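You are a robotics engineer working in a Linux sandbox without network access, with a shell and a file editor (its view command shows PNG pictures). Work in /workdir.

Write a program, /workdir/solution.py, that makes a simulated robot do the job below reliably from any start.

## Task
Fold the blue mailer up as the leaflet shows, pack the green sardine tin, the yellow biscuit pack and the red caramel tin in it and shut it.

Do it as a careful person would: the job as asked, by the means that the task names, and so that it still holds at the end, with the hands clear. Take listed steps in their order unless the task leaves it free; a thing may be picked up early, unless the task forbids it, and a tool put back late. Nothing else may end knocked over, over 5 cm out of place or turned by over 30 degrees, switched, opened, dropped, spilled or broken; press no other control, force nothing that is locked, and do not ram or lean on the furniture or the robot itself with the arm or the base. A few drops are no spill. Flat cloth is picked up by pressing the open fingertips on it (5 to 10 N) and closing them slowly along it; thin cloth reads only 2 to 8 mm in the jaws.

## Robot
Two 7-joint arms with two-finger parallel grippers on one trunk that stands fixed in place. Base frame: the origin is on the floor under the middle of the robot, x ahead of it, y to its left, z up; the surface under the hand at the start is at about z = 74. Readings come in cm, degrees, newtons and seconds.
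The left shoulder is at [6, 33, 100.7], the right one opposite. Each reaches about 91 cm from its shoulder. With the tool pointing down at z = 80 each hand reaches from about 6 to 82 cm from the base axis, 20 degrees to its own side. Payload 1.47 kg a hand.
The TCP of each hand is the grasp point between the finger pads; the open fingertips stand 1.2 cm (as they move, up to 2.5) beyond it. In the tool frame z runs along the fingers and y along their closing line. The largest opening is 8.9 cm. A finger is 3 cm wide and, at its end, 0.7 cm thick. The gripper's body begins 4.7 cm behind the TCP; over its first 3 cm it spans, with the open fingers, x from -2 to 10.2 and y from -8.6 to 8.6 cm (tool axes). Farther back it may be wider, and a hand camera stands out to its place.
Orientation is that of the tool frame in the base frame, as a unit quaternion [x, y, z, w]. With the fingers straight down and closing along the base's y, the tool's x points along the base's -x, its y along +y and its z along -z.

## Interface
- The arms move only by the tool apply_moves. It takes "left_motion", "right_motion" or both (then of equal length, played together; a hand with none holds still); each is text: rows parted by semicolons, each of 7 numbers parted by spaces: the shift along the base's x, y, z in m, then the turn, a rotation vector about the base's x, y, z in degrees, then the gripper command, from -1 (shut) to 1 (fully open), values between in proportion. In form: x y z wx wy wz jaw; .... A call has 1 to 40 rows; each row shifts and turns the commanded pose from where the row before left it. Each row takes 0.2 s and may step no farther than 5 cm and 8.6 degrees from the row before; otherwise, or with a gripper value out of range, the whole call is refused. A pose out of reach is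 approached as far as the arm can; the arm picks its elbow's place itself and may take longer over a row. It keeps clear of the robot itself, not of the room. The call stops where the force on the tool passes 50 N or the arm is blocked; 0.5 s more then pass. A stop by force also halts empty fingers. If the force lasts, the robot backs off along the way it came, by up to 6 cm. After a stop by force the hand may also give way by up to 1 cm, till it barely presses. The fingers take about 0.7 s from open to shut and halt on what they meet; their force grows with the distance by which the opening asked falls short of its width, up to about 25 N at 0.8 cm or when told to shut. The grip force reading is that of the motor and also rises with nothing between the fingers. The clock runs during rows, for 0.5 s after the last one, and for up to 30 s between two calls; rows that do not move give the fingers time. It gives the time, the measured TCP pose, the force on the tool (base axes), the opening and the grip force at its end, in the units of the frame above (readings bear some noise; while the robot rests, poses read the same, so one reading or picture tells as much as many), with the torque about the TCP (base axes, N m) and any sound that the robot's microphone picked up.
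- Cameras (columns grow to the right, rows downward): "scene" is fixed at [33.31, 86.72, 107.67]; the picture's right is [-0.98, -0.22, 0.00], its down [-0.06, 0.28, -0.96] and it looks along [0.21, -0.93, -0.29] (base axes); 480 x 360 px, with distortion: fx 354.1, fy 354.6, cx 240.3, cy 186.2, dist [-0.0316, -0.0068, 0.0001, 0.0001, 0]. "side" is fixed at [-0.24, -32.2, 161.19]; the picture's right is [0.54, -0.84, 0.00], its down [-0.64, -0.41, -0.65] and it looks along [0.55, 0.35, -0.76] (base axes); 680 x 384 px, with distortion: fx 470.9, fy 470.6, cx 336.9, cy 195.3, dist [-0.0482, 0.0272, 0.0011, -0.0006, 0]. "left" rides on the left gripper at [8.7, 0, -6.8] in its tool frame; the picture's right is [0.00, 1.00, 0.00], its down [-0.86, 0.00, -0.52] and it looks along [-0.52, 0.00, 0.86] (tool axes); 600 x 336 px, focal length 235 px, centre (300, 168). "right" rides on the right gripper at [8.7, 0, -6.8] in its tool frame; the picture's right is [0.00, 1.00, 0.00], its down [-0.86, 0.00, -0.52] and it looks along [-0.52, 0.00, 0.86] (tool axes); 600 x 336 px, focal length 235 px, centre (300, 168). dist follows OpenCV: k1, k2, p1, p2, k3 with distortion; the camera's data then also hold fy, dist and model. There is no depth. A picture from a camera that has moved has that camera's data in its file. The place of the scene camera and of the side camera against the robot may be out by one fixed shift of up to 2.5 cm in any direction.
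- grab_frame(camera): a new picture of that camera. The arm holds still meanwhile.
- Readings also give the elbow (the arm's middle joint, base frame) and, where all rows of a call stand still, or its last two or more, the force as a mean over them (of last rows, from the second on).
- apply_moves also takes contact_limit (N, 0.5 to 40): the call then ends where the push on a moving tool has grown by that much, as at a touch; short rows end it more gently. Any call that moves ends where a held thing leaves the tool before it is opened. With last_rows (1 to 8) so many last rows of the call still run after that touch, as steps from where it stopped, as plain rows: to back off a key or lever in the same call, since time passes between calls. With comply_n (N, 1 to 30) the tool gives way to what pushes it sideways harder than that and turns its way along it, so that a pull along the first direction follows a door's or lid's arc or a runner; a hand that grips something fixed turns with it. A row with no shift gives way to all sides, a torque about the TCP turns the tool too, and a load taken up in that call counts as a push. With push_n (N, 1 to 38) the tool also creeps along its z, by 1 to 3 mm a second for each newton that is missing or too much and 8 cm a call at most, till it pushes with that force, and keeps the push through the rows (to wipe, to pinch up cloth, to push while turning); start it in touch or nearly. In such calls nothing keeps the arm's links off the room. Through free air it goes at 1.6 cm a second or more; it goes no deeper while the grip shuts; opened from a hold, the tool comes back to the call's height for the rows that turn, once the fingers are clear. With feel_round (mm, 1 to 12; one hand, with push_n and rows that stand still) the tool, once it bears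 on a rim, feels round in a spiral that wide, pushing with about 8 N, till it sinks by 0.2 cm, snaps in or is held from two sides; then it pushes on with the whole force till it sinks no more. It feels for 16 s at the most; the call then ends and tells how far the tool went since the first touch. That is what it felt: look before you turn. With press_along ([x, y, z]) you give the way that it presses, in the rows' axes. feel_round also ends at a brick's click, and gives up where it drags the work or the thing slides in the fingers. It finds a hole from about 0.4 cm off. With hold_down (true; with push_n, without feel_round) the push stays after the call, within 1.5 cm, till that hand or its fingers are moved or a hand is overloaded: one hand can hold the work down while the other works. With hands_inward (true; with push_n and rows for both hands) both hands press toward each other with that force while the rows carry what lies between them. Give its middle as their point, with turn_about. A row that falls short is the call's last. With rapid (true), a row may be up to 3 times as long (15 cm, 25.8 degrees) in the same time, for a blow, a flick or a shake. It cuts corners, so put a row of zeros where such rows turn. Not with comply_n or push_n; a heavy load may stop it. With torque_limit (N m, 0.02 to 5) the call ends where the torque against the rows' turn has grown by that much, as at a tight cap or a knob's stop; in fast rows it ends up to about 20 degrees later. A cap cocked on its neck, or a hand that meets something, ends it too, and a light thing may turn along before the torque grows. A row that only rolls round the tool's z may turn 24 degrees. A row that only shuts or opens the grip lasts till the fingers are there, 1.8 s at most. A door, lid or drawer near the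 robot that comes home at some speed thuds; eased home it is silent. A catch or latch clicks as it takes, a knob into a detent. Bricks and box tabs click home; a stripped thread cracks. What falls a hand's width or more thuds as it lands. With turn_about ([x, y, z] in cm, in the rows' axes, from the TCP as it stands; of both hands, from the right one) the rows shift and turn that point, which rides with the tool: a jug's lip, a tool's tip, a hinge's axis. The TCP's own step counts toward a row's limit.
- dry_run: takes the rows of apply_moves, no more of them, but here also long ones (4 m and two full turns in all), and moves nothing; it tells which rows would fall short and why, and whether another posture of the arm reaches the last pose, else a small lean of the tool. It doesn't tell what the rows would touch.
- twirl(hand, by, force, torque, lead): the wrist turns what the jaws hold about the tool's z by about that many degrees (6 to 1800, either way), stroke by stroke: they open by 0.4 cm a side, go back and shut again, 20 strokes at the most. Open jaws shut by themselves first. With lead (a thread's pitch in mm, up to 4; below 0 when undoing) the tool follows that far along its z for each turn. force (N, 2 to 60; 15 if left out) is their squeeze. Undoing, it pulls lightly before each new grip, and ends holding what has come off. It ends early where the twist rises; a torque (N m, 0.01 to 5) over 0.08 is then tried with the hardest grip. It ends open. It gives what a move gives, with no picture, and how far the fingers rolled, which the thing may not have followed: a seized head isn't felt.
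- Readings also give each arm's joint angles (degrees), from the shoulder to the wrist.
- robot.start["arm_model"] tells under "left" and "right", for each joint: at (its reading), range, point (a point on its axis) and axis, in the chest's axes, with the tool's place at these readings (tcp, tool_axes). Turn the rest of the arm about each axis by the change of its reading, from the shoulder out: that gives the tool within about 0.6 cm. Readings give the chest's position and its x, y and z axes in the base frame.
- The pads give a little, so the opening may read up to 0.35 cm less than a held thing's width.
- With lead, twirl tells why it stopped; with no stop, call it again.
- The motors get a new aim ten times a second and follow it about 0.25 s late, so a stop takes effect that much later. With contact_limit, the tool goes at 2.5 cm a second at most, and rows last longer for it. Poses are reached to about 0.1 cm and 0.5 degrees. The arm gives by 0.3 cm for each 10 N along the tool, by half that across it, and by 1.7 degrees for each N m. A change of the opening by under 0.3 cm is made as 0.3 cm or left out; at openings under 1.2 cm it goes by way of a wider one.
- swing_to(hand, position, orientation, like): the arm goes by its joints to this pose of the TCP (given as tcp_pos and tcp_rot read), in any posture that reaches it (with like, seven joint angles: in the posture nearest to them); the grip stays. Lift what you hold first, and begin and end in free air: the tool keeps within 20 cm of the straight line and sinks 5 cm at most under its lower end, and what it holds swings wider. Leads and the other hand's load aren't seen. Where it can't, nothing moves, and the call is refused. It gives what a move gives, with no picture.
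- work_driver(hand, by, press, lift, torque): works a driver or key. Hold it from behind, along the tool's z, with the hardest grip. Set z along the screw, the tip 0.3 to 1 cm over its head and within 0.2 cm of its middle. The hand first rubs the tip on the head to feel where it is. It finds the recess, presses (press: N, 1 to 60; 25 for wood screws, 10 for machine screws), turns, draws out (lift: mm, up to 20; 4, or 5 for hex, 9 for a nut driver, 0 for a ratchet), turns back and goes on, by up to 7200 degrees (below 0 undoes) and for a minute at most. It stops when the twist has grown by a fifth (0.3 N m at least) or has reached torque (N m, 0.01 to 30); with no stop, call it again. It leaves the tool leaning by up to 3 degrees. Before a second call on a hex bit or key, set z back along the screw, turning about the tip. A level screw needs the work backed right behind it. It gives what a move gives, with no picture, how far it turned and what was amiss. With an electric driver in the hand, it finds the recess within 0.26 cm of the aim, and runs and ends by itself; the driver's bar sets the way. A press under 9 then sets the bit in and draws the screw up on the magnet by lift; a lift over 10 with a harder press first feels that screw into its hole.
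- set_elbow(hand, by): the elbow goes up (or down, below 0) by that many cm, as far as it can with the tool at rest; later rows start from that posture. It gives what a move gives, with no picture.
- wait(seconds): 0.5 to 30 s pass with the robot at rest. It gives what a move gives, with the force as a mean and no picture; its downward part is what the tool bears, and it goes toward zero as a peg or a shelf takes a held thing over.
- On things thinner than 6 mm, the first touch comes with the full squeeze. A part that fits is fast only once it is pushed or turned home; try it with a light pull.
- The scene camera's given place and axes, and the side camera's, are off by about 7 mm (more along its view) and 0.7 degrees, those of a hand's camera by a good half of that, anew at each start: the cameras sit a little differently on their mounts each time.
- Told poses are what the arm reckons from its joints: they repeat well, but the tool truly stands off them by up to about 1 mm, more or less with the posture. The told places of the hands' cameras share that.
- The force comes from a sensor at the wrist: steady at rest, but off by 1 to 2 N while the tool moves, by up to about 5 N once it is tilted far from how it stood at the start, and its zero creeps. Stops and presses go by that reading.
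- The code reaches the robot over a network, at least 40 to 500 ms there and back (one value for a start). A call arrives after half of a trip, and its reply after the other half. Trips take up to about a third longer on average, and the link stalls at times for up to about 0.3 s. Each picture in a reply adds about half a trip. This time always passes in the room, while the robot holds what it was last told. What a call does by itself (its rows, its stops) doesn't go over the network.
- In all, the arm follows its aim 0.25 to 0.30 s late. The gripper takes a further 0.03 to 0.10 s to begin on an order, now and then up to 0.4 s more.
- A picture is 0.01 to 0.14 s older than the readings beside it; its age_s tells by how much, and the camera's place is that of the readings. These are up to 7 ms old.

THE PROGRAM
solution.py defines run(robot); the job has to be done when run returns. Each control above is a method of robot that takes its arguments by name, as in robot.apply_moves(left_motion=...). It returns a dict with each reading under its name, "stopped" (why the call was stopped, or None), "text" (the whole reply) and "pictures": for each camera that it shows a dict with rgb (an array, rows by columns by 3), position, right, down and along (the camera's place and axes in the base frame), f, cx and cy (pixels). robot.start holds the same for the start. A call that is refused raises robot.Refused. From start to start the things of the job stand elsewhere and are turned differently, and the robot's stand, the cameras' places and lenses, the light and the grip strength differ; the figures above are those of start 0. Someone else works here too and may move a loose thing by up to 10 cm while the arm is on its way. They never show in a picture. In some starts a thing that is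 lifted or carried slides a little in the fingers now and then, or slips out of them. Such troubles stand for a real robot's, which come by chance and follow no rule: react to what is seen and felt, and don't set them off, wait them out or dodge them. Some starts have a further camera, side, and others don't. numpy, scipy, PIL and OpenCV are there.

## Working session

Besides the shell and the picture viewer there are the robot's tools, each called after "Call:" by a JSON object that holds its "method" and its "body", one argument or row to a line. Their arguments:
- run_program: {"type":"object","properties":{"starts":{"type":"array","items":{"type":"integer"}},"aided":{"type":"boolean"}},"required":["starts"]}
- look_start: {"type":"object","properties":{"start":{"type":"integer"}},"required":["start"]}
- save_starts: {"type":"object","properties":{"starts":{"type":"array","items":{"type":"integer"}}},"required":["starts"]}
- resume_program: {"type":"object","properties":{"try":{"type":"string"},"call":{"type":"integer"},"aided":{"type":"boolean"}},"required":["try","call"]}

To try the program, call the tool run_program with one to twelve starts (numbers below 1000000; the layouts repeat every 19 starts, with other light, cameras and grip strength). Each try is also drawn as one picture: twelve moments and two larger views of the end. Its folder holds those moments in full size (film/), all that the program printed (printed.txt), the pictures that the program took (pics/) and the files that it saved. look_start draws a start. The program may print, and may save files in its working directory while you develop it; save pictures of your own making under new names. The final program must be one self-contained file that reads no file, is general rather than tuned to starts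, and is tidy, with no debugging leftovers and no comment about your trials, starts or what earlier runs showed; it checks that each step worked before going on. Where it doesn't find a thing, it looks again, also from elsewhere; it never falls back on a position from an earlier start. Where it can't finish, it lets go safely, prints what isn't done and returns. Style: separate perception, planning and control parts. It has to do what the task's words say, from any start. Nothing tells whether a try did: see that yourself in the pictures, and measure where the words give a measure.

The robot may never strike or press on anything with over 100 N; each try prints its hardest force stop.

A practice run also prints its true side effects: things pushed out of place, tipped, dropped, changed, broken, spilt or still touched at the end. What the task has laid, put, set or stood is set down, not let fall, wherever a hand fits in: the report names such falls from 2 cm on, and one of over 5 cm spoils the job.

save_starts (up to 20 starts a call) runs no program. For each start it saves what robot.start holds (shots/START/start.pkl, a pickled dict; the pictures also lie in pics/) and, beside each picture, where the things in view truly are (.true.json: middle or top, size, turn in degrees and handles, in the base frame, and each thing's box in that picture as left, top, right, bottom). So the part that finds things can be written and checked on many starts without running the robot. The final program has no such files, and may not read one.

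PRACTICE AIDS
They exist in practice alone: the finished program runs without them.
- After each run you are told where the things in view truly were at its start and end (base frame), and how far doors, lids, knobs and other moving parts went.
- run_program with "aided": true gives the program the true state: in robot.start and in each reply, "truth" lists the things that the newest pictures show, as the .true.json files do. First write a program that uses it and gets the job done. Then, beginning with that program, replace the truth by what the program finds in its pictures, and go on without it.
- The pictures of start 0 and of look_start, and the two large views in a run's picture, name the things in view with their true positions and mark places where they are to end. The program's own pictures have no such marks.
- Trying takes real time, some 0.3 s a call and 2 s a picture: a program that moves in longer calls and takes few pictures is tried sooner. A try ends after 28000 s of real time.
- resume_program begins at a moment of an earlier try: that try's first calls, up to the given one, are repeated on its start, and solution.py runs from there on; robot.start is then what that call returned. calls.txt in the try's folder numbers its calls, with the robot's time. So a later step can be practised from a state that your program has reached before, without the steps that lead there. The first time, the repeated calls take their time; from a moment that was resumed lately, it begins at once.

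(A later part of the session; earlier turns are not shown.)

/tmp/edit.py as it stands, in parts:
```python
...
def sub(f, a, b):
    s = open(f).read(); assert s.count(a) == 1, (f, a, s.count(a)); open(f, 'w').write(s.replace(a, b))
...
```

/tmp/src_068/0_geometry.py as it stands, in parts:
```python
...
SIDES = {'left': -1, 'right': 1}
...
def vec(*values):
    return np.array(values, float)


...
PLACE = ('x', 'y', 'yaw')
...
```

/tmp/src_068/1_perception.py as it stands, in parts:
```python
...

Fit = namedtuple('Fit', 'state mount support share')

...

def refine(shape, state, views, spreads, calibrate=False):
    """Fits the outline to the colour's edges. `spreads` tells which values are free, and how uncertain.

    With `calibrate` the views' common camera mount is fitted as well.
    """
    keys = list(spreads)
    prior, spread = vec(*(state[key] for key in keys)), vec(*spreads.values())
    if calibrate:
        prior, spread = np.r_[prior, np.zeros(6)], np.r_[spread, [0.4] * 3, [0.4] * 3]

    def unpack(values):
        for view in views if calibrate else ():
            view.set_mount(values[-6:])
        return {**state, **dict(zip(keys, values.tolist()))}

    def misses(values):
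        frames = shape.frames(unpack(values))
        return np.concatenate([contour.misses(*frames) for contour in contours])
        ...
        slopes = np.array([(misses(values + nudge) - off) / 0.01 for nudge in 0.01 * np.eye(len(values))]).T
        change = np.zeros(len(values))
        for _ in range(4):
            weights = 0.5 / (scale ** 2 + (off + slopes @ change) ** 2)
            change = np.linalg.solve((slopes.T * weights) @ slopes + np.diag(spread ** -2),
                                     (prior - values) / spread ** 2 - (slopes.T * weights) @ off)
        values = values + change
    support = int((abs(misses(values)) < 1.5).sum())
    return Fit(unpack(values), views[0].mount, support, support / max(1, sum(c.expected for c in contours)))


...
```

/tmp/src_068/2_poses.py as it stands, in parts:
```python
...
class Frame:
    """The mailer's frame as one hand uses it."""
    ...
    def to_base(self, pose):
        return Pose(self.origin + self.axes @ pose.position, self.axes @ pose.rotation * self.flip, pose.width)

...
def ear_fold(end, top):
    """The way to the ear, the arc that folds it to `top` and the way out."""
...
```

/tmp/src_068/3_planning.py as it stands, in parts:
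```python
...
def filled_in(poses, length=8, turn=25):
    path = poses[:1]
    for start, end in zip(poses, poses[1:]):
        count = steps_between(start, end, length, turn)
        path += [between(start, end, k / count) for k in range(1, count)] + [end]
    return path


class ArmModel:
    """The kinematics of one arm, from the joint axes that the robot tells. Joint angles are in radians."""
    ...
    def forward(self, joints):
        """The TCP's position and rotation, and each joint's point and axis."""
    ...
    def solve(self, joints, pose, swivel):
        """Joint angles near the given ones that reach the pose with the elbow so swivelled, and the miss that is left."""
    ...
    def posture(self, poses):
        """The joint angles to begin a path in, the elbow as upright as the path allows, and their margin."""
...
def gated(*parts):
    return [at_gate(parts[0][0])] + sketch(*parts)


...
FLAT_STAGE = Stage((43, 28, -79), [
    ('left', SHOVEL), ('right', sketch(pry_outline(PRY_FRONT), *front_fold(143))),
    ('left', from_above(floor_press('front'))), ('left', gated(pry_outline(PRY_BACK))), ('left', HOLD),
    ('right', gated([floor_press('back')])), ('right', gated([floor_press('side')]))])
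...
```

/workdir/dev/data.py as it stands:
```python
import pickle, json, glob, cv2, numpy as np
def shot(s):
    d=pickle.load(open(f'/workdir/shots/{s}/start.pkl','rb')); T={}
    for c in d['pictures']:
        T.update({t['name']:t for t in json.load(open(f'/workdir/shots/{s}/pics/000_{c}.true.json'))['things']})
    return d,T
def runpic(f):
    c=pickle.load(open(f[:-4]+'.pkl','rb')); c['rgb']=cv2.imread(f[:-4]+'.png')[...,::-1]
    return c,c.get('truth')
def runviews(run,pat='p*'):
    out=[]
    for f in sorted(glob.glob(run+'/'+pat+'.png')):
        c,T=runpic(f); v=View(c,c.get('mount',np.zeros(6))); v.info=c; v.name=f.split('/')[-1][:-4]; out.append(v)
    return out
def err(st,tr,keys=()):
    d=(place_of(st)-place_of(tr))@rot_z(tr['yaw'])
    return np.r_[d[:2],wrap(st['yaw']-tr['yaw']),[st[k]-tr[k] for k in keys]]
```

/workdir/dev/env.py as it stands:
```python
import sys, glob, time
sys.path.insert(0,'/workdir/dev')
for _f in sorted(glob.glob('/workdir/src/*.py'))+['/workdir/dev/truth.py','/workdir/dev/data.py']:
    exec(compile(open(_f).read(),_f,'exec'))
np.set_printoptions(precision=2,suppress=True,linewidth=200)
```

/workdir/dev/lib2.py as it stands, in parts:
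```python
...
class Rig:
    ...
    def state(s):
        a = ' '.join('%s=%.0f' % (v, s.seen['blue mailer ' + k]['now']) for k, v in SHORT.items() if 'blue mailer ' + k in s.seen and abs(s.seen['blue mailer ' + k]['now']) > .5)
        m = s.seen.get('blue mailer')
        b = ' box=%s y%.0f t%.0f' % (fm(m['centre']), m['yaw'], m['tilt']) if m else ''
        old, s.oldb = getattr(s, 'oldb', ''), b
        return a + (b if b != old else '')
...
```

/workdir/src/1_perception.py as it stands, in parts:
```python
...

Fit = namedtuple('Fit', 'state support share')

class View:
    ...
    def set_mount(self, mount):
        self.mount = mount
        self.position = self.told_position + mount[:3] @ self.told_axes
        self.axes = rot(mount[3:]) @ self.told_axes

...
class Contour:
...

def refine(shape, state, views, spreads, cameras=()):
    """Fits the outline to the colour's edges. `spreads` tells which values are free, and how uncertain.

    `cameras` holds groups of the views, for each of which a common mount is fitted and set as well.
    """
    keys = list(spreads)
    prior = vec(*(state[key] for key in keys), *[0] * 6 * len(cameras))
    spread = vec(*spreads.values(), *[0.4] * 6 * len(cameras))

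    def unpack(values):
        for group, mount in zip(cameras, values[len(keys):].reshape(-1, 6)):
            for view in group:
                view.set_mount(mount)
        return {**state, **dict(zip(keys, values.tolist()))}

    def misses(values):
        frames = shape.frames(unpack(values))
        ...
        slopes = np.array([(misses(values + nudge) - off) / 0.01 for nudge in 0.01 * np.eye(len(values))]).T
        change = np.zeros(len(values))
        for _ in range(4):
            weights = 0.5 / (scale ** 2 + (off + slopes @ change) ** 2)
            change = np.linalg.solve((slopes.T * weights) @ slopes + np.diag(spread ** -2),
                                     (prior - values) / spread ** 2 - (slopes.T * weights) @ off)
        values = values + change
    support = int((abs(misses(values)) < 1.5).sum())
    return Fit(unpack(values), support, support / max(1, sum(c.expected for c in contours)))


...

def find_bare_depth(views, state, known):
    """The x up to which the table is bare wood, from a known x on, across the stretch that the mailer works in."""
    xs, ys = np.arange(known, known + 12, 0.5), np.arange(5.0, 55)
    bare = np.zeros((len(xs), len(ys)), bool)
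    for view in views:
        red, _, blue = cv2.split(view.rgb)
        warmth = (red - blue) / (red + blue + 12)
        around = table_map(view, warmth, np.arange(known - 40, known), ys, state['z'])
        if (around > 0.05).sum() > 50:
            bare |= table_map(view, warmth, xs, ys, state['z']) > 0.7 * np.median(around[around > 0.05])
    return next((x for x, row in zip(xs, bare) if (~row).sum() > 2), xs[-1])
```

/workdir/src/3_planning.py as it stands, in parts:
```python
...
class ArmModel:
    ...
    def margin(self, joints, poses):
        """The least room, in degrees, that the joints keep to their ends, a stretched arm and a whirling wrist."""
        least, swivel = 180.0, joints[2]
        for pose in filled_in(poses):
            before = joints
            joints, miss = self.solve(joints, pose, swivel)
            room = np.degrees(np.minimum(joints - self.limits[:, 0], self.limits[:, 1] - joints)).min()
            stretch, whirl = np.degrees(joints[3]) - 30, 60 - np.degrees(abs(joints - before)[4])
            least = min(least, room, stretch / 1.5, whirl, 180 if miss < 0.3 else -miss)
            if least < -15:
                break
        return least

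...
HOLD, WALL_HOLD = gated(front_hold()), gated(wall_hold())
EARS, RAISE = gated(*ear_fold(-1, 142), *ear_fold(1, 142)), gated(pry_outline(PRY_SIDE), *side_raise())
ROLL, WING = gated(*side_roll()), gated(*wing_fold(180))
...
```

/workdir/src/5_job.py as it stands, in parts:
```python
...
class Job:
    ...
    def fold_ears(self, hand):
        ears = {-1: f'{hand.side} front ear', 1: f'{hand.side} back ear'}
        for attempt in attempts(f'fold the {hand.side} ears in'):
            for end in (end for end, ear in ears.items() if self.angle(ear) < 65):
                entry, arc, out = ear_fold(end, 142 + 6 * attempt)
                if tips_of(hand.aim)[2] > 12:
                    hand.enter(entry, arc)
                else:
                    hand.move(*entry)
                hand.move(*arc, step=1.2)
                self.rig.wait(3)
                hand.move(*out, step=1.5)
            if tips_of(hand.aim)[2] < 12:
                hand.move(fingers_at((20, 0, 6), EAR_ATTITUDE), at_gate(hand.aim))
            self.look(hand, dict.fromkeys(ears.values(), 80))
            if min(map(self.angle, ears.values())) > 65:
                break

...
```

```bash
cd /workdir && grep -n "meet" runs/06[0-9]*/log.txt | cut -c1-200 | head; cat > /tmp/t10.py <<'E'
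exec(open('/workdir/dev/env.py').read())
d,T=shot(0); M={s:ArmModel(d,s) for s in SIDES}
print(M['right'].points, M['right'].tcp)
def clear(side, poses):
    m = M[side]; j = m.posture(poses)[0]; sw = j[2]; other = m.shoulder * (1,-1,1); least = 99
    for p in filled_in(poses):
        j = m.solve(j, p, sw)[0]; pts = m.forward(j)[2]
        least = min(least, np.linalg.norm(pts[5] - other))
    return least
for x, y, yaw in [(37.9,33.1,-84),(37.6,33.5,-84),(38.6,33.8,-81),(40,34.1,-80),(39,34,-79),(39,31,-79),(39,28,-79),(39,25,-79),(39,28,-73),(39,34,-73),(41,31,-79),(41,28,-79),(43,28,-79)]:
    st = dict(x=x,y=y,z=74,yaw=yaw)
    P = [(side, [Frame(st, side).to_base(p) for p in path]) for side, path in FLAT_STAGE.paths]
    print((x,y,yaw), [round(M[s].posture(p)[1]) for s, p in P], [round(clear(s, p),1) for s, p in P])
for name in ('RIGHT_STAGE','LEFT_STAGE','LOCK_STAGE','PACK_STAGE','LID_STAGE'):
    S = globals()[name]; st = dict(zip(PLACE, S.station), z=74)
    P = [(side, [Frame(st, side).to_base(p) for p in path]) for side, path in S.paths]
    print(name, [round(M[s].posture(p)[1]) for s, p in P], [round(clear(s, p),1) for s, p in P])
E
python3 /tmp/t10.py 2>&1 | sed 's/np.float64//g'
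```

```text
runs/067_start2/log.txt:61:#61 fold_front_wall:1510 r:(6.6,-12.4,4.7) f(-0,-0,-1) w5.00 l:f(-1,6,28) |  !! right hand REACH: row 3 (row 3: the arm would meet the other arm; short by 0.7 cm and 3.0 deg
runs/067_start6/log.txt:61:#62 fold_front_wall:1510 r:(6.8,-12.9,13.7) f(1,0,-1) w5.00 l:f(-0,5,27) |  !! right hand REACH: row 1 (row 1: the arm would meet the other arm; short by 2.8 cm and 0.0 degr
runs/067_start6/log.txt:82:#87 fold_front_wall:1509 r:(7.2,-12.8,14.2) f(1,1,-1) w5.00 l:f(-1,6,28) |  !! right hand REACH: row 7 (row 7: the arm would meet the other arm; short by 0.7 cm and 0.0 degr
runs/067_start6/log.txt:83:#88 fold_front_wall:1510 r:(7.2,-12.9,14.2) f(1,1,-1) w5.00 l:f(-1,6,27) |  !! right hand REACH: row 1 (row 1: the arm would meet the other arm; short by 2.3 cm and 0.0 degr
runs/067_start6/log.txt:106:#115 fold_front_wall:1509 r:(8.1,-12.7,14.5) f(1,1,-0) w5.00 l:f(-0,4,27) |  !! right hand REACH: row 7 (row 7: the arm would meet the other arm; short by 1.8 cm and 0.0 de
runs/067_start6/log.txt:127:#140 fold_front_wall:1509 r:(8.5,-12.7,14.7) f(0,1,-1) w5.00 l:f(-0,4,28) |  !! right hand REACH: row 7 (row 7: the arm would meet the other arm; short by 2.2 cm and 0.0 de
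runs/068_start1/log.txt:61:#61 fold_front_wall:1540 r:(6.5,-11.9,4.6) f(-0,-0,-1) w4.99 l:f(0,5,29) |  !! right hand REACH: row 3 (row 3: the arm would meet the other arm; short by 1.2 cm and 5.0 degr
runs/068_start1/log.txt:105:#105 fold_front_wall:1540 r:(6.5,-12.1,4.7) f(-0,-0,-0) w4.99 l:f(0,4,27) |  !! right hand REACH: row 3 (row 3: the arm would meet the other arm; short by 1.1 cm and 6.0 de
runs/068_start1/log.txt:140:#141 fold_front_wall:1540 r:(6.5,-12.3,4.8) f(-0,0,-1) w4.99 l:f(-0,4,27) |  !! right hand REACH: row 3 (row 3: the arm would meet the other arm; short by 0.8 cm and 4.0 de
runs/068_start1/log.txt:151:#152 fold_front_wall:1540 r:(6.5,-12.5,4.8) f(0,-0,-1) w4.99 l:f(3,5,28) |  !! right hand REACH: row 3 (row 3: the arm would meet the other arm; short by 0.5 cm and 2.0 deg
[[  6.01 -33.   100.72]
 [  6.01 -33.   100.72]
 [  5.49 -51.74 123.23]
 [ 10.12 -49.9  124.88]
 [ 39.81 -31.28 127.08]
 [ 39.81 -31.28 127.08]
 [ 45.68 -26.46 117.38]] [ 45.66 -26.44 102.4 ]
(37.9, 33.1, -84) [25, 5, 35, 39, 10, 38, 33] [(98.4), (19.0), (81.8), (88.3), (72.3), (32.8), (40.7)]
(37.6, 33.5, -84) [25, 5, 34, 39, 9, 38, 33] [(98.8), (18.5), (82.1), (88.4), (72.5), (32.4), (40.3)]
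(38.6, 33.8, -81) [25, 9, 35, 38, 11, 35, 38] [(97.9), (19.9), (82.4), (89.2), (72.7), (33.6), (41.3)]
(40, 34.1, -80) [23, 12, 37, 39, 13, 33, 41] [(97.9), (20.6), (83.1), (89.7), (73.2), (34.9), (42.2)]
(39, 34, -79) [26, 12, 35, 37, 11, 34, 41] [(97.2), (20.6), (82.5), (89.1), (72.7), (34.3), (41.9)]
(39, 31, -79) [31, 11, 33, 34, 10, 39, 44] [(94.3), (23.3), (79.7), (86.5), (70.6), (35.3), (43.8)]
(39, 28, -79) [26, 9, 31, 31, 10, 44, 46] [(91.4), (26.1), (76.9), (83.9), (68.5), (36.6), (45.7)]
(39, 25, -79) [21, 6, 29, 28, 10, 42, 49] [(88.5), (29.0), (74.2), (81.4), (66.5), (37.9), (47.6)]
(39, 28, -73) [19, 16, 28, 27, 9, 42, 51] [(88.6), (28.4), (76.1), (81.9), (67.9), (37.6), (46.8)]
(39, 34, -73) [30, 15, 32, 33, 10, 31, 43] [(94.5), (22.9), (81.7), (87.2), (72.0), (35.4), (43.3)]
(41, 31, -79) [28, 13, 36, 36, 14, 37, 45] [(94.5), (24.1), (80.5), (87.1), (71.2), (37.0), (44.9)]
(41, 28, -79) [27, 12, 35, 33, 13, 41, 48] [(91.6), (26.8), (77.7), (84.5), (69.1), (38.2), (46.8)]
(43, 28, -79) [29, 15, 38, 35, 17, 39, 50] [(91.8), (27.6), (78.5), (85.1), (69.7), (39.8), (47.9)]
RIGHT_STAGE [24, 20, 17] [(74.9), (38.2), (35.0)]
LEFT_STAGE [15, 12, 32] [(29.9), (77.2), (96.7)]
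LOCK_STAGE [12, 23, 23, 33, 40] [(31.0), (38.8), (77.5), (35.5), (79.6)]
PACK_STAGE [15, 26] [(40.0), (39.6)]
LID_STAGE [19, 16, 25, 29, 26, 26, 27, 32] [(59.9), (65.3), (44.2), (66.7), (39.6), (62.2), (42.3), (49.1)]
```

```bash
cd /workdir && grep -n "====\|TROUBLE" runs/068_start16/log.txt; ./V 068_start16 126 215 150
```

```text
1:==== survey at #0 t=0 real=0
17:==== fold_front_wall at #19 t=42 real=48
73:==== fold_back_wall at #72 t=190 real=275
118:==== prepare_right_side at #116 t=310 real=481
194:TROUBLE could not raise the right side
206:==== prepare_right_side_again at #205 t=492 real=883
245:TROUBLE could not raise the right side
257:==== prepare_right_side_again at #258 t=600 real=1123
296:TROUBLE could not raise the right side
308:==== prepare_right_side_again at #311 t=701 real=1345
347:TROUBLE could not raise the right side
354:==== end at #358 t=792 real=1560
 fit#126 0.76 n125 err(.42,.05) 0.1 F 77/90 (0.1s)
#127 fold_e r:(27.0,-10.0,22.7) f(0,1,0) q[70,-23,-4,151,112,7,152] l:f(1,-2,9)
#128 fold_e r:(14.8,-10.4,1.6) f(0,1,0) w0.00 l:f(-1,-1,9)
#129 fold_e r:(7.7,-2.3,1.7) f(1,1,0) w0.00 l:f(1,0,8) | rfe=136 
#130 fold_e l:f(1,-1,11)
#131 fold_e r:(15.1,-2.0,2.0) f(0,0,0) w0.00 l:f(1,-1,11) | rfe=77 
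#132 fold_e r:(14.8,11.0,1.7) f(0,1,0) w0.00 l:f(0,-1,9)
#133 fold_e r:(7.7,2.8,1.7) f(1,0,0) w0.00 l:f(-2,0,11) | rbe=135 box(43.3,31.2,74.1) y-103 t0 
#134 fold_e l:f(-2,0,10) | B=74 
#135 fold_e r:(15.0,2.0,2.0) f(0,0,0) w0.00 l:f(0,-1,10) | rbe=76 
#136 fold_e r:(26.1,-10.0,22.0) f(0,0,0) w0.00 l:f(1,-2,11)
#137 look r:(22.0,-8.0,24.8) f(0,0,0) q[60,5,2,103,0,72,-120] l:f(0,-1,10)
 fit#138 0.69 n154 err(.36,.05) 0.2 F 74/90 rfe 80/77 rbe 80/76 (0.2s)
#139 pry_up r:(26.0,-10.0,21.4) f(-1,0,0) q[37,-5,24,122,4,60,-107] l:f(-1,0,9)
#140 pry_up r:(23.5,.0,12.2) f(0,0,0) w6.99 l:f(0,-2,11)
#141 pry_up r:(23.6,.0,1.0) f(0,0,0) w6.99 l:f(1,-1,10)
#142 pry_up r:(23.6,-.1,.2) f(0,0,1) w6.99 l:f(0,-2,12) | !! r5 TOUCH
#143 pry_up r:(22.2,.1,.4) f(2,1,5) w7.07 l:f(-1,-1,10)
#144 pry_up r:(22.1,-.0,1.2) f(0,0,0) w6.99 l:f(0,-1,9)
#145 pry_up r:(21.9,.0,2.0) f(0,0,0) w6.99 l:f(-1,0,10)
#146 pry_up r:(21.6,-.0,2.8) f(0,0,0) w6.99 l:f(-1,0,10)
#147 pry_up r:(21.3,.0,3.7) f(0,0,0) w6.99 l:f(0,-1,9)
#148 pry_up r:(20.7,-.1,4.6) f(0,0,0) w6.99 l:f(-1,-1,9)
#149 pry_up r:(19.8,-.0,5.5) f(0,0,0) w6.99 l:f(-1,-1,10)
#150 pry_up r:(18.8,-.0,6.3) f(0,0,0) w6.99 l:f(-1,0,10)
#151 pry_up r:(20.3,-.1,7.5) f(0,0,0) w6.99 l:f(-1,0,10)
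 fit#152 0.64 n58 err(.21,.14) -0.4 F 77/90 ri 2/0 (0.1s)
#153 pry_up r:(23.5,-.0,1.0) f(0,0,0) w6.99 l:f(-1,-1,10)
#154 pry_up r:(23.5,.0,.2) f(0,0,1) w6.99 l:f(-1,0,9) | !! r5 TOUCH
#155 pry_up r:(22.5,.1,.2) f(6,1,2) w7.10 l:f(2,0,10)
#156 pry_up r:(22.5,.1,1.1) f(5,1,0) w7.07 l:f(3,0,10) | rt=2 ri=2 
#157 pry_up r:(22.2,.1,1.8) f(7,1,1) w7.18 l:f(4,-1,10) | rt=6 ri=6 
#158 pry_up r:(22.0,.1,2.5) f(9,1,2) w7.22 l:f(5,-1,10) | rt=9 ri=9 
#159 pry_up r:(21.6,.1,3.5) f(8,1,3) w7.18 l:f(5,-1,10) | rt=13 ri=13 
#160 pry_up r:(21.0,.1,4.4) f(8,1,4) w7.18 l:f(5,-1,10) | rt=15 ri=20 
#161 pry_up r:(20.1,.1,5.5) f(6,1,4) w7.18 l:f(5,0,10) | ri=31 
#162 pry_up r:(19.0,.1,6.4) f(6,0,7) w7.22 l:f(5,0,10) | rt=12 ri=46 
#163 pry_up r:(20.4,-.1,7.4) f(-1,0,0) w6.99 l:f(4,-1,10) | rt=-1 ri=18 
 fit#164 0.85 n79 err(.24,.04) -0.1 F 82/90 B 82/73 ri 19/18 (0.1s)
#165 raise_ r:(25.4,-.1,1.8) f(-1,0,0) w5.00 l:f(2,-1,10)
#166 raise_ r:(7.8,-.1,12.0) f(0,0,0) w5.00 l:f(0,1,9) | ro=4 
#167 raise_ r:(18.1,-.1,18.1) f(0,0,0) w5.00 l:f(1,1,10) | ri=27 
#168 look r:(22.0,-8.0,25.0) f(0,0,0) q[61,6,0,102,0,72,-120] l:f(-1,0,10)
 fit#169 0.75 n140 err(.24,.09) -0.2 F 82/90 (0.2s)
#170 raise_ r:(26.0,-10.0,22.0) f(0,0,0) q[60,-13,0,132,6,46,-108] l:f(-1,0,11)
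#171 raise_ r:(25.8,.0,5.9) f(-1,0,0) w5.00 l:f(-1,1,10)
#172 raise_ r:(25.2,-.0,1.8) f(0,0,0) w5.00 l:f(1,1,9) | ri=24 
#173 raise_ r:(7.7,.0,12.0) f(0,0,0) w5.00 l:f(-1,0,10)
#174 raise_ r:(18.0,.0,18.1) f(0,0,1) w5.00 l:f(0,1,9) | ri=28 
#175 look r:(22.0,-8.1,25.0) f(0,0,0) q[67,6,-6,103,0,72,-120] l:f(-1,1,10)
 fit#176 0.73 n139 err(.32,.02) -0.1 F 82/90 (0.2s)
#177 raise_ r:(26.1,-10.0,22.0) f(0,0,0) q[60,-13,1,133,6,46,-108] l:f(0,1,10)
#178 raise_ r:(25.8,-.0,5.9) f(0,0,0) w5.00 l:f(-1,0,10)
#179 raise_ r:(25.3,-.0,1.9) f(0,0,0) w5.00 l:f(0,0,10) | ri=24 
#180 raise_ r:(7.7,-.1,12.0) f(0,0,0) w5.00 l:f(1,1,9)
#181 raise_ r:(18.0,-.0,18.0) f(0,0,1) w5.00 l:f(1,0,10) | ri=29 
#182 look r:(22.0,-8.1,25.0) f(0,0,0) q[67,6,-5,103,1,72,-120] l:f(0,1,10)
 fit#183 0.74 n139 err(.33,.08) -0.2 F 82/90 (0.2s)
#184 raise_ r:(26.0,-10.0,21.9) f(0,0,0) q[60,-13,0,133,5,46,-108] l:f(1,0,11)
#185 raise_ r:(25.8,.1,6.0) f(-1,0,1) w5.00 l:f(0,1,10)
#186 raise_ r:(25.4,-.0,1.8) f(0,0,0) w5.00 l:f(0,2,8) | ri=24 
#187 raise_ r:(7.8,.0,12.0) f(0,0,0) w5.00 l:f(-1,0,10)
#188 raise_ r:(18.1,-.0,18.0) f(0,0,0) w5.00 l:f(0,1,9) | ri=29 
#189 look r:(22.0,-8.0,24.9) f(0,0,0) q[67,6,-5,103,0,71,-120] l:f(1,1,10)
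 fit#190 0.73 n137 err(.36,.05) -0.1 F 82/89 (0.2s)
TROUBLE could not raise the right side
#194 clear_ r:(22.0,-8.0,25.0) f(0,0,0) w5.00 l:f(-1,1,10)
#195 clear_ r:(42.0,5.2,24.9) f(0,0,0) q[31,-18,3,127,1,70,123] l:f(-1,1,10)
#196 clear_ l:(6.6,-7.0,4.0) f(0,0,0) w2.29 | F=81 
#197 clear_ l:(6.5,-7.1,12.0) f(0,0,0) w2.29
#198 clear_ l:(6.6,-7.1,23.4) f(0,0,0) w2.29
#199 clear_ l:(28.8,-12.6,24.8) f(0,0,0) q[-44,-9,2,119,0,70,48]
 fit#201 0.81 n280 err(.17,.10) 0.1 (0.2s)
#202 look l:(22.0,-8.0,24.7) f(0,0,0) q[-34,-13,3,123,1,70,119]
 fit#203 0.80 n166 err(.09,-.02) 0.0 F 74/81 lo 1/0 li -0/0 (0.4s)
#204 look r:(22.0,-8.0,24.9) f(0,0,0) q[60,6,1,102,0,72,-120]
 fit#205 0.92 n206 err(.49,.15) 0.0 ro 3/5 ri 29/29 (0.3s)
==== prepare_right_side_again at #205 t=492 real=883
#206 hold l:(26.0,-10.0,21.7) f(0,0,1) q[-34,-9,-2,124,-1,65,40]
#207 hold l:(6.5,-7.7,14.0) f(0,0,0) w5.48
#208 hold l:(6.6,-7.7,14.1) f(0,0,1) w5.48
#209 hold l:(6.5,-7.7,5.0) f(0,0,1) w5.48
#210 hold l:(6.5,-6.7,4.9) f(0,0,0) w0.30 | F=90 B=71 
#211 hold l:(6.5,-6.6,4.9) f(0,-2,9) w0.30 | box(43.6,31.3,74.2) y-104 t0 
#212 look r:(22.0,-8.1,25.0) f(0,0,0) q[60,6,1,103,0,72,-120] l:f(0,-1,9)
 fit#213 0.79 n135 err(.37,.08) 0.1 F 80/90 (0.1s)
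#214 look r:(22.0,-8.0,25.0) f(0,0,0) q[60,6,1,102,0,72,-120] l:f(-1,-2,9)
 fit#215 0.78 n140 err(.37,.08) 0.1 F 80/90 rfe 80/77 rbe 80/76 (0.2s)
```

```bash
cd /workdir && for r in runs/068_start*; do echo $(basename $r) $(awk '/==== prepare_right_side/{on=1} /==== lock_right_side|TROUBLE could not raise/{on=0} on && /^#/ && /fold_ears|raise_side/{n=split($0,a," "); for(i=1;i<=n;i++) if (a[i] ~ /^[rl](fe|be|o)=/) printf "%s ", a[i]}' $r/log.txt); done
```

```text
068_start1 rfe=139 rfe=79 rbe=138 rbe=78 rfe=89 rbe=84 ro=75 rfe=85 rbe=78 lfe=137 lfe=78 lbe=141 lbe=80 lfe=88 lbe=83 lo=72 rfe=79 ro=18 lfe=84
068_start10 rfe=141 rfe=79 rbe=135 rbe=77 rfe=88 rbe=83 ro=71 rfe=84 rbe=77 lfe=143 lfe=81 lbe=139 lbe=78 lfe=89 lbe=85 lo=77 rfe=80 ro=18 lfe=84
068_start11 rfe=137 rfe=78 rbe=137 rbe=78 rbe=145 rbe=84 rbe=150 rbe=89 rfe=88 ro=69 rfe=84 lfe=141 lfe=80 lbe=140 lbe=79 lfe=89 lbe=85 lo=77 ro=17 lfe=84
068_start12 rfe=141 rfe=80 rbe=139 rbe=80 rfe=88 rbe=84 ro=74 rfe=85 rbe=80 lfe=142 lfe=81 lbe=143 lbe=82 lfe=89 lbe=85 lo=77 ro=23 lfe=85
068_start13 rfe=138 rfe=78 rbe=140 rbe=80 rfe=88 rbe=82 ro=70 rfe=84 rbe=80 lfe=141 lfe=79 lbe=141 lbe=139 lbe=78 lfe=88 lbe=84 lo=74 rfe=78 ro=16 lfe=84
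068_start14 rfe=141 rfe=80 rbe=135 rbe=76 rbe=140 rbe=82 rfe=89 ro=75 rfe=85 lfe=141 lfe=81 lbe=141 lbe=81 lfe=89 lbe=85 lo=77 rfe=81 ro=22 lfe=84
068_start15 rfe=138 rfe=78 rbe=135 rbe=77 rfe=88 rbe=81 ro=67 rfe=83 rbe=77 lfe=141 lfe=81 lbe=140 lbe=79 lfe=89 lbe=85 lo=77 lfe=85
068_start16 rfe=136 rfe=77 rbe=135 rbe=76 ro=4 ro=2 ro=5 ro=2 ro=5 ro=2 ro=5 ro=2 ro=5
068_start17 rfe=137 rfe=78 rbe=140 rbe=81 rfe=88 ro=67 rfe=84 lfe=143 lfe=82 lbe=141 rfe=80 lbe=79 rfe=81 lfe=89 lbe=85 lo=76 lfe=85
068_start18 rfe=141 rfe=80 rbe=138 rbe=78 rbe=145 rbe=84 rfe=89 ro=74 rfe=85 lfe=141 lfe=79 lbe=141 lbe=80 lfe=89 lbe=85 lo=76 rfe=80 ro=20 lfe=84
068_start4 rfe=140 rfe=80 rbe=138 rbe=78 rbe=145 rbe=85 rfe=89 ro=76 rfe=85 lfe=141 lfe=80 lbe=142 lbe=80 lfe=89 lbe=85 lo=76 rfe=80 ro=19 lfe=84
068_start9 rfe=140 rfe=80 rbe=137 rbe=78 rfe=88 rbe=84 ro=74 rfe=85 rbe=78 lfe=143 lfe=81 lbe=143 lbe=141 lbe=80 lfe=89 lbe=85 lo=77 rfe=81 ro=20 lfe=85
```

```bash
cd /workdir && cat dev/edit.py && cat > /tmp/e4.py <<'E'
exec(open('/workdir/dev/edit.py').read())
sub(P, "Fit = namedtuple('Fit', 'state support share')", "Fit = namedtuple('Fit', 'state mount support share')")
sub(P, "def refine(shape, state, views, spreads, cameras=()):", "def refine(shape, state, views, spreads, calibrate=False):")
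sub(P, "    `cameras` holds groups of the views, for each of which a common mount is fitted and set as well.", "    With `calibrate` the views' common camera mount is fitted as well.")
sub(P, """    prior = vec(*(state[key] for key in keys), *[0] * 6 * len(cameras))
    spread = vec(*spreads.values(), *[0.4] * 6 * len(cameras))
""", """    prior, spread = vec(*(state[key] for key in keys)), vec(*spreads.values())
    if calibrate:
        prior, spread = np.r_[prior, np.zeros(6)], np.r_[spread, [0.4] * 6]
""")
sub(P, """        for group, mount in zip(cameras, values[len(keys):].reshape(-1, 6)):
            for view in group:
                view.set_mount(mount)
""", """        for view in views if calibrate else ():
            view.set_mount(values[-6:])
""")
sub(P, "return Fit(unpack(values), support, support", "return Fit(unpack(values), views[0].mount, support, support")
s = open(P).read(); i = s.index("def find_bare_depth"); open(P, 'w').write(s[:i].rstrip() + "\n\n\n")
sub(N, """        \"\"\"The least room, in degrees, that the joints keep to their ends, a stretched arm and a whirling wrist.\"\"\"
""", """        \"\"\"The least room, in degrees, that the joints keep to their ends.

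        A stretched arm, a whirling wrist and a wrist near the other shoulder count as a lack of room, too.
        \"\"\"
""")
sub(N, """            least = min(least, room, stretch / 1.5, whirl, 180 if miss < 0.3 else -miss)
""", """            apart = np.linalg.norm(self.forward(joints)[2][5] - self.shoulder * (1, -1, 1)) - 21.5
            least = min(least, room, stretch / 1.5, whirl, 3 * apart, 180 if miss < 0.3 else -miss)
""")
sub(N, "gated(*ear_fold(-1, 142), *ear_fold(1, 142))", "gated(*ear_fold(-1, 152), *ear_fold(1, 152))")
sub(J, "ear_fold(end, 142 + 6 * attempt)", "ear_fold(end, 152 + 4 * attempt)")
sub(J, "dict.fromkeys(ears.values(), 80))", "dict.fromkeys(ears.values(), 86))")
E
python3 /tmp/e4.py && tail -c 200 src/0_geometry.py | cat -A | tail -3; tail -c 100 src/1_perception.py | cat -A | tail -3; python3 dev/plan.py 0 1 2 3 4 5 6 7 8 9 & python3 dev/plan.py 10 11 12 13 14 15 16 17 18; wait
```

```text
import re
def sub(f, a, b):
    s = open(f).read(); assert s.count(a) == 1, (f, a, s.count(a)); open(f, 'w').write(s.replace(a, b))
def cut(f, a, b, new):
    """replace from the start of a up to (not including) b; b None = end"""
    s = open(f).read(); assert s.count(a) == 1, (f, a, s.count(a)); i = s.index(a); j = len(s) if b is None else s.index(b, i)
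    open(f, 'w').write(s[:i] + new + s[j:])
G, P, O, N, C, J = ['/workdir/src/' + n for n in ('0_geometry.py', '1_perception.py', '2_poses.py', '3_planning.py', '4_control.py', '5_job.py')]
    return dict(x=x, y=y, z=z, yaw=state['yaw'] - mailer['yaw'])$
$
$
    return xs[3 + merit.argmax()] if merit.max() > 0.15 else None$
$
$
10 e22 (42,24,-114) F:(41,28,-79)12 R:(43,31,-104)17 L:(44,30,-99)12 K:15 P:(47,19,-95)15 S:16 2s
11 e28 (44,18,-114) F:(43,28,-79)15 R:(43,31,-104)17 L:(44,30,-99)12 K:15 P:(47,19,-95)15 S:16 2s
12 e27 (50,25,-59) F:(43,28,-79)15 R:(43,31,-104)17 L:(44,30,-99)12 K:15 P:(43,22,-95)14 S:(47,19,-95)16 3s
13 e26 (40,16,-86) F:(43,28,-79)15 R:(43,31,-104)17 L:(44,30,-99)12 K:15 P:(47,19,-95)15 S:16 3s
 0 e22 (39,15,-113) F:(39,25,-73)9 R:(43,31,-104)17 L:(44,30,-99)12 K:15 P:(47,19,-95)15 S:16 11s
14 e28 (42,27,-110) F:(43,28,-79)15 R:(43,31,-104)17 L:(44,30,-99)12 K:15 P:(47,19,-95)15 S:16 3s
15 e23 (42,25,-64) F:(41,28,-79)12 R:(43,31,-104)17 L:(44,30,-99)12 K:15 P:(47,19,-95)15 S:16 3s
 1 e22 (34,29,-95) F:(39,25,-73)9 R:(43,31,-104)17 L:(44,30,-99)12 K:15 P:(45,19,-95)20 S:15 11s
16 e22 (40,12,-122) F:(39,25,-73)9 R:(43,31,-104)17 L:(44,30,-99)12 K:15 P:(47,19,-95)15 S:16 12s
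17 e27 (52,27,-112) F:(43,28,-79)15 R:(43,31,-104)17 L:(44,30,-99)12 K:15 P:(47,19,-95)15 S:16 3s
18 e22 (43,20,-117) F:(41,31,-73)12 R:(43,31,-104)17 L:(44,30,-99)12 K:15 P:(47,19,-95)15 S:16 3s
 2 e22 (37,22,-106) F:(39,25,-73)9 R:(43,31,-104)17 L:(44,30,-99)12 K:15 P:(47,19,-95)15 S:16 11s
 3 e27 (46,15,-42) F:(43,28,-79)15 R:(43,31,-104)17 L:(44,30,-99)12 K:15 P:(47,19,-95)15 S:16 2s
 4 e22 (45,2,-125) F:(41,28,-79)12 R:(43,31,-104)17 L:(44,30,-99)12 K:15 P:(47,19,-95)15 S:16 2s
 5 e25 (39,23,-72) F:(41,28,-79)12 R:(43,31,-104)17 L:(44,30,-99)12 K:15 P:(47,19,-95)15 S:16 2s
 6 e22 (45,34,-109) F:(41,34,-67)10 R:(43,31,-104)17 L:(44,30,-99)12 K:15 P:(45,22,-77)13 S:(47,19,-95)16 14s
 7 e35 (54,21,-96) F:(45,28,-79)18 R:(45,31,-104)19 L:9 K:9 P:(47,19,-95)15 S:16 2s
 8 e32 (49,23,-125) F:(43,28,-79)15 R:(43,31,-104)17 L:(44,30,-99)12 K:15 P:(47,19,-95)15 S:16 2s
 9 e26 (44,11,-110) F:(43,28,-79)15 R:(43,31,-104)17 L:(44,30,-99)12 K:15 P:(47,19,-95)15 S:16 2s
```

```bash
cd /workdir && ./B && cp -r src /tmp/src_069
```

```text
(no output)
```

Call:
{"method": "run_program", "body": {
  "starts": [19,20,21,22,24,25,26,27,16,29,37,23],
  "aided": true
}}

```text
start 19: the program ran to its end; ended at 944 s after 441 calls; force stops 0; side effects: none; picture: runs/069_start19/film.png
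truly, at the start (base frame, cm): blue mailer middle [38.5, 15.3, 74.1], turned -113.0 degrees; green sardine tin middle [56.5, -39.9, 76.0], turned 23.0 degrees; blue mailer inside top [38.9, 15.2, 74.3], turned -113.0 degrees; yellow biscuit pack middle [52.7, -31.2, 76.0], turned 23.0 degrees; red caramel tin middle [49.1, -22.6, 76.0], turned 23.0 degrees; blue mailer back wall middle [48.1, 11.2, 74.1], turned to -0.0 degrees (shut 90.0, open 0.0); blue mailer lid middle [57.4, 7.1, 74.1], turned to 0.0 degrees (shut 90.0, open 0.0); blue mailer right lid wing middle [52.5, -4.4, 74.1], turned to 0.0 degrees (shut 90.0, open 0.0); blue mailer right back ear middle [42.5, -1.1, 74.1], turned to 0.0 degrees (shut 90.0, open 0.0); blue mailer left lid wing middle [62.5, 18.6, 74.1], turned to 0.0 degrees (shut 90.0, open 0.0); blue mailer left back ear middle [53.3, 23.6, 74.1], turned to 0.0 degrees (shut 90.0, open 0.0); blue mailer tuck flap middle [66.5, 3.2, 74.1], turned to -0.0 degrees (shut 90.0, open 0.0); blue mailer right outer wall middle [32.7, 1.9, 74.1], turned to 0.0 degrees (shut 90.0, open 0.0); blue mailer left outer wall middle [44.3, 28.7, 74.1], turned to 0.0 degrees (shut 90.0, open 0.0); goods board middle [52.6, -30.7, 74.5], turned 23.0 degrees; blue mailer right wall top middle [31.1, -1.8, 74.1], turned to 0.0 degrees (shut 90.0, open 0.0)
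truly, at the end (base frame, cm): blue mailer middle [46.9, 19.4, 74.1], turned -95.0 degrees; green sardine tin middle [47.1, 13.8, 75.3], turned 176.0 degrees; blue mailer inside top [47.3, 19.4, 74.3], turned -95.0 degrees; yellow biscuit pack middle [47.2, 25.2, 75.3], turned 175.0 degrees; red caramel tin middle [47.0, 19.4, 75.3], turned 40.0 degrees; goods board middle [52.6, -30.7, 74.5], turned 23.0 degrees; blue mailer left wall top middle [47.8, 29.9, 81.7], turned to 79.4 degrees (shut 90.0, open 0.0); blue mailer right wall top middle [46.0, 8.9, 81.7], turned to 78.8 degrees (shut 90.0, open 0.0); blue mailer left front ear middle [44.2, 30.2, 77.8], turned to 89.6 degrees (shut 90.0, open 0.0); blue mailer left outer wall middle [47.8, 30.2, 77.9], turned to 89.7 degrees (shut 90.0, open 0.0); blue mailer right outer wall middle [46.0, 8.6, 77.9], turned to 89.7 degrees (shut 90.0, open 0.0); blue mailer right front ear middle [42.4, 9.2, 77.8], turned to 89.6 degrees (shut 90.0, open 0.0); blue mailer left inner wall middle [47.8, 29.5, 78.1], turned to 100.0 degrees (shut 90.0, open 0.0); blue mailer right inner wall middle [46.0, 9.3, 78.1], turned to 100.5 degrees (shut 90.0, open 0.0); blue mailer left lid wing middle [47.8, 29.0, 78.7], turned to 91.5 degrees (shut 90.0, open 0.0); blue mailer right lid wing middle [46.1, 9.8, 78.7], turned to 91.4 degrees (shut 90.0, open 0.0)
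truly, parts that move: blue mailer back wall turns from 90 (shut) to 0 (open) degrees: -0 at the start, -0 to 91 on the way, 91 at the end; blue mailer lid turns from 90 (shut) to 0 (open) degrees: 0 at the start, -8.7 to 90.3 on the way, 90.3 at the end; blue mailer right lid wing turns from 90 (shut) to 0 (open) degrees: 0 at the start, -19.4 to 163 on the way, 91.4 at the end; blue mailer right back ear turns from 90 (shut) to 0 (open) degrees: 0 at the start, -4.8 to 145.6 on the way, 89.6 at the end; blue mailer left lid wing turns from 90 (shut) to 0 (open) degrees: 0 at the start, -1 to 162.8 on the way, 91.5 at the end; blue mailer left back ear turns from 90 (shut) to 0 (open) degrees: 0 at the start, -4.8 to 149.4 on the way, 89.6 at the end; blue mailer tuck flap turns from 90 (shut) to 0 (open) degrees: -0 at the start, -0.1 to 114.2 on the way, 89.4 at the end; blue mailer right outer wall turns from 90 (shut) to 0 (open) degrees: 0 at the start, 0 to 90.4 on the way, 89.7 at the end
The mailer is folded, packed and shut.

start 20: the program ran to its end; ended at 839 s after 285 calls; force stops 0; side effects: none; picture: runs/069_start20/film.png
truly, at the start (base frame, cm): blue mailer middle [34.1, 29.2, 74.1], turned -95.0 degrees; green sardine tin middle [55.8, -9.6, 76.0], turned 99.0 degrees; blue mailer inside top [34.5, 29.1, 74.3], turned -95.0 degrees; yellow biscuit pack middle [46.4, -11.1, 76.0], turned 99.0 degrees; red caramel tin middle [37.2, -12.5, 76.0], turned 99.0 degrees; blue mailer back wall middle [44.5, 28.3, 74.1], turned to 0.0 degrees (shut 90.0, open 0.0); blue mailer lid middle [54.7, 27.4, 74.1], turned to 0.0 degrees (shut 90.0, open 0.0); blue mailer left back ear middle [45.5, 41.8, 74.1], turned to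 0.0 degrees (shut 90.0, open 0.0); blue mailer right back ear middle [43.2, 14.8, 74.1], turned to 0.0 degrees (shut 90.0, open 0.0); blue mailer left lid wing middle [55.8, 39.9, 74.2], turned to 0.0 degrees (shut 90.0, open 0.0); blue mailer right lid wing middle [53.7, 14.9, 74.1], turned to 0.0 degrees (shut 90.0, open 0.0); blue mailer left outer wall middle [35.4, 43.7, 74.1], turned to 0.0 degrees (shut 90.0, open 0.0); blue mailer right outer wall middle [32.9, 14.6, 74.1], turned to -0.0 degrees (shut 90.0, open 0.0); blue mailer tuck flap middle [64.5, 26.6, 74.2], turned to -0.0 degrees (shut 90.0, open 0.0); blue mailer front wall middle [23.8, 30.0, 74.1], turned to -0.0 degrees (shut 90.0, open 0.0); blue mailer left wall top middle [35.7, 47.8, 74.1], turned to 0.0 degrees (shut 90.0, open 0.0)
truly, at the end (base frame, cm): blue mailer middle [35.6, 28.2, 74.2], turned -87.0 degrees; green sardine tin middle [55.8, -9.6, 76.0], turned 99.0 degrees; blue mailer inside top [36.0, 28.3, 74.3], turned -87.0 degrees; yellow biscuit pack middle [46.4, -11.1, 76.0], turned 99.0 degrees; red caramel tin middle [37.2, -12.5, 76.0], turned 99.0 degrees; goods board middle [45.9, -11.1, 74.5], turned 99.0 degrees; blue mailer left inner wall middle [34.4, 50.9, 74.2], turned to 0.0 degrees (shut 90.0, open 0.0); blue mailer left wall top middle [34.6, 46.9, 74.2], turned to 0.0 degrees (shut 90.0, open 0.0); blue mailer right inner wall middle [36.9, 5.6, 74.2], turned to -0.0 degrees (shut 90.0, open 0.0); blue mailer left outer wall middle [34.8, 42.8, 74.1], turned to -0.0 degrees (shut 90.0, open 0.0); blue mailer right wall top middle [36.6, 9.6, 74.2], turned to -0.0 degrees (shut 90.0, open 0.0); blue mailer left back ear middle [45.1, 42.3, 74.2], turned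 to 0.0 degrees (shut 90.0, open 0.0); blue mailer left front ear middle [24.6, 41.2, 74.2], turned to 0.0 degrees (shut 90.0, open 0.0); blue mailer right outer wall middle [36.4, 13.7, 74.2], turned to 0.0 degrees (shut 90.0, open 0.0); blue mailer left lid wing middle [55.6, 41.9, 74.2], turned to 0.0 degrees (shut 90.0, open 0.0); blue mailer right back ear middle [46.6, 15.3, 74.2], turned to 0.0 degrees (shut 90.0, open 0.0)
truly, parts that move: blue mailer back wall turns from 90 (shut) to 0 (open) degrees: 0 at the start, 0 to 0 on the way, -0 at the end; blue mailer lid turns from 90 (shut) to 0 (open) degrees: 0 at the start, 0 to 0 on the way, 0 at the end; blue mailer left back ear turns from 90 (shut) to 0 (open) degrees: 0 at the start, 0 to 0 on the way, 0 at the end; blue mailer right back ear turns from 90 (shut) to 0 (open) degrees: 0 at the start, 0 to 0 on the way, 0 at the end; blue mailer left lid wing turns from 90 (shut) to 0 (open) degrees: 0 at the start, 0 to 0 on the way, 0 at the end; blue mailer right lid wing turns from 90 (shut) to 0 (open) degrees: 0 at the start, 0 to 0 on the way, 0 at the end; blue mailer left outer wall turns from 90 (shut) to 0 (open) degrees: 0 at the start, 0 to 0 on the way, -0 at the end; blue mailer right outer wall turns from 90 (shut) to 0 (open) degrees: -0 at the start, -0 to -0 on the way, 0 at the end
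Setback: could not slide the blank into place.
Setback: could not slide the blank into place.
Setback: could not slide the blank into place.
Setback: could not slide the blank into place.
Not done: fold front wall, fold back wall, prepare right side, prepare left side, lock right side, lock left side, place for packing, pack sardine tin, pack biscuit pack, pack caramel tin, fold lid flaps, shut lid

start 21: the program ran to its end; ended at 952 s after 439 calls; force stops 0; side effects: none; picture: runs/069_start21/film.png
truly, at the start (base frame, cm): blue mailer middle [37.1, 21.6, 74.1], turned -106.0 degrees; green sardine tin middle [31.3, -25.6, 76.0], turned -79.0 degrees; blue mailer inside top [37.5, 21.5, 74.3], turned -106.0 degrees; yellow biscuit pack middle [40.6, -23.7, 76.0], turned -79.0 degrees; red caramel tin middle [49.7, -21.9, 76.0], turned -79.0 degrees; blue mailer back wall middle [47.1, 18.7, 74.1], turned to -0.0 degrees (shut 90.0, open 0.0); goods board middle [41.1, -23.6, 74.5], turned -79.0 degrees; blue mailer right back ear middle [43.1, 5.8, 74.1], turned to 0.0 degrees (shut 90.0, open 0.0); blue mailer right outer wall middle [33.0, 7.6, 74.1], turned to 0.0 degrees (shut 90.0, open 0.0); blue mailer lid middle [56.9, 15.8, 74.1], turned to 0.0 degrees (shut 90.0, open 0.0); blue mailer right lid wing middle [53.4, 3.8, 74.1], turned to 0.0 degrees (shut 90.0, open 0.0); blue mailer right wall top middle [31.8, 3.7, 74.1], turned to 0.0 degrees (shut 90.0, open 0.0); blue mailer left back ear middle [50.8, 31.7, 74.1], turned to 0.0 degrees (shut 90.0, open 0.0); blue mailer front wall middle [27.2, 24.6, 74.1], turned to 0.0 degrees (shut 90.0, open 0.0); blue mailer right inner wall middle [30.7, -0.1, 74.1],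 turned to 0.0 degrees (shut 90.0, open 0.0); blue mailer left outer wall middle [41.2, 35.7, 74.1], turned to 0.0 degrees (shut 90.0, open 0.0)
truly, at the end (base frame, cm): blue mailer middle [47.2, 18.9, 74.1], turned -96.0 degrees; green sardine tin middle [47.2, 13.4, 75.3], turned -8.0 degrees; blue mailer inside top [47.6, 18.9, 74.3], turned -96.0 degrees; yellow biscuit pack middle [47.8, 24.9, 75.3], turned -6.0 degrees; red caramel tin middle [48.0, 18.9, 75.3], turned -66.0 degrees; goods board middle [41.1, -23.6, 74.5], turned -79.0 degrees; blue mailer right wall top middle [46.0, 8.5, 81.7], turned to 86.2 degrees (shut 90.0, open 0.0); blue mailer left wall top middle [48.3, 29.4, 81.7], turned to 83.2 degrees (shut 90.0, open 0.0); blue mailer left front ear middle [44.7, 29.8, 77.8], turned to 89.6 degrees (shut 90.0, open 0.0); blue mailer right outer wall middle [46.0, 8.2, 77.9], turned to 89.7 degrees (shut 90.0, open 0.0); blue mailer right front ear middle [42.4, 8.9, 77.8], turned to 89.6 degrees (shut 90.0, open 0.0); blue mailer left outer wall middle [48.4, 29.7, 77.9], turned to 89.7 degrees (shut 90.0, open 0.0); blue mailer right inner wall middle [46.1, 8.9, 78.0], turned to 93.2 degrees (shut 90.0, open 0.0); blue mailer right lid wing middle [46.2, 9.4, 78.7], turned to 91.5 degrees (shut 90.0, open 0.0); blue mailer left inner wall middle [48.3, 29.0, 78.0], turned to 96.2 degrees (shut 90.0, open 0.0); blue mailer left lid wing middle [48.3, 28.5, 78.7], turned to 91.3 degrees (shut 90.0, open 0.0)
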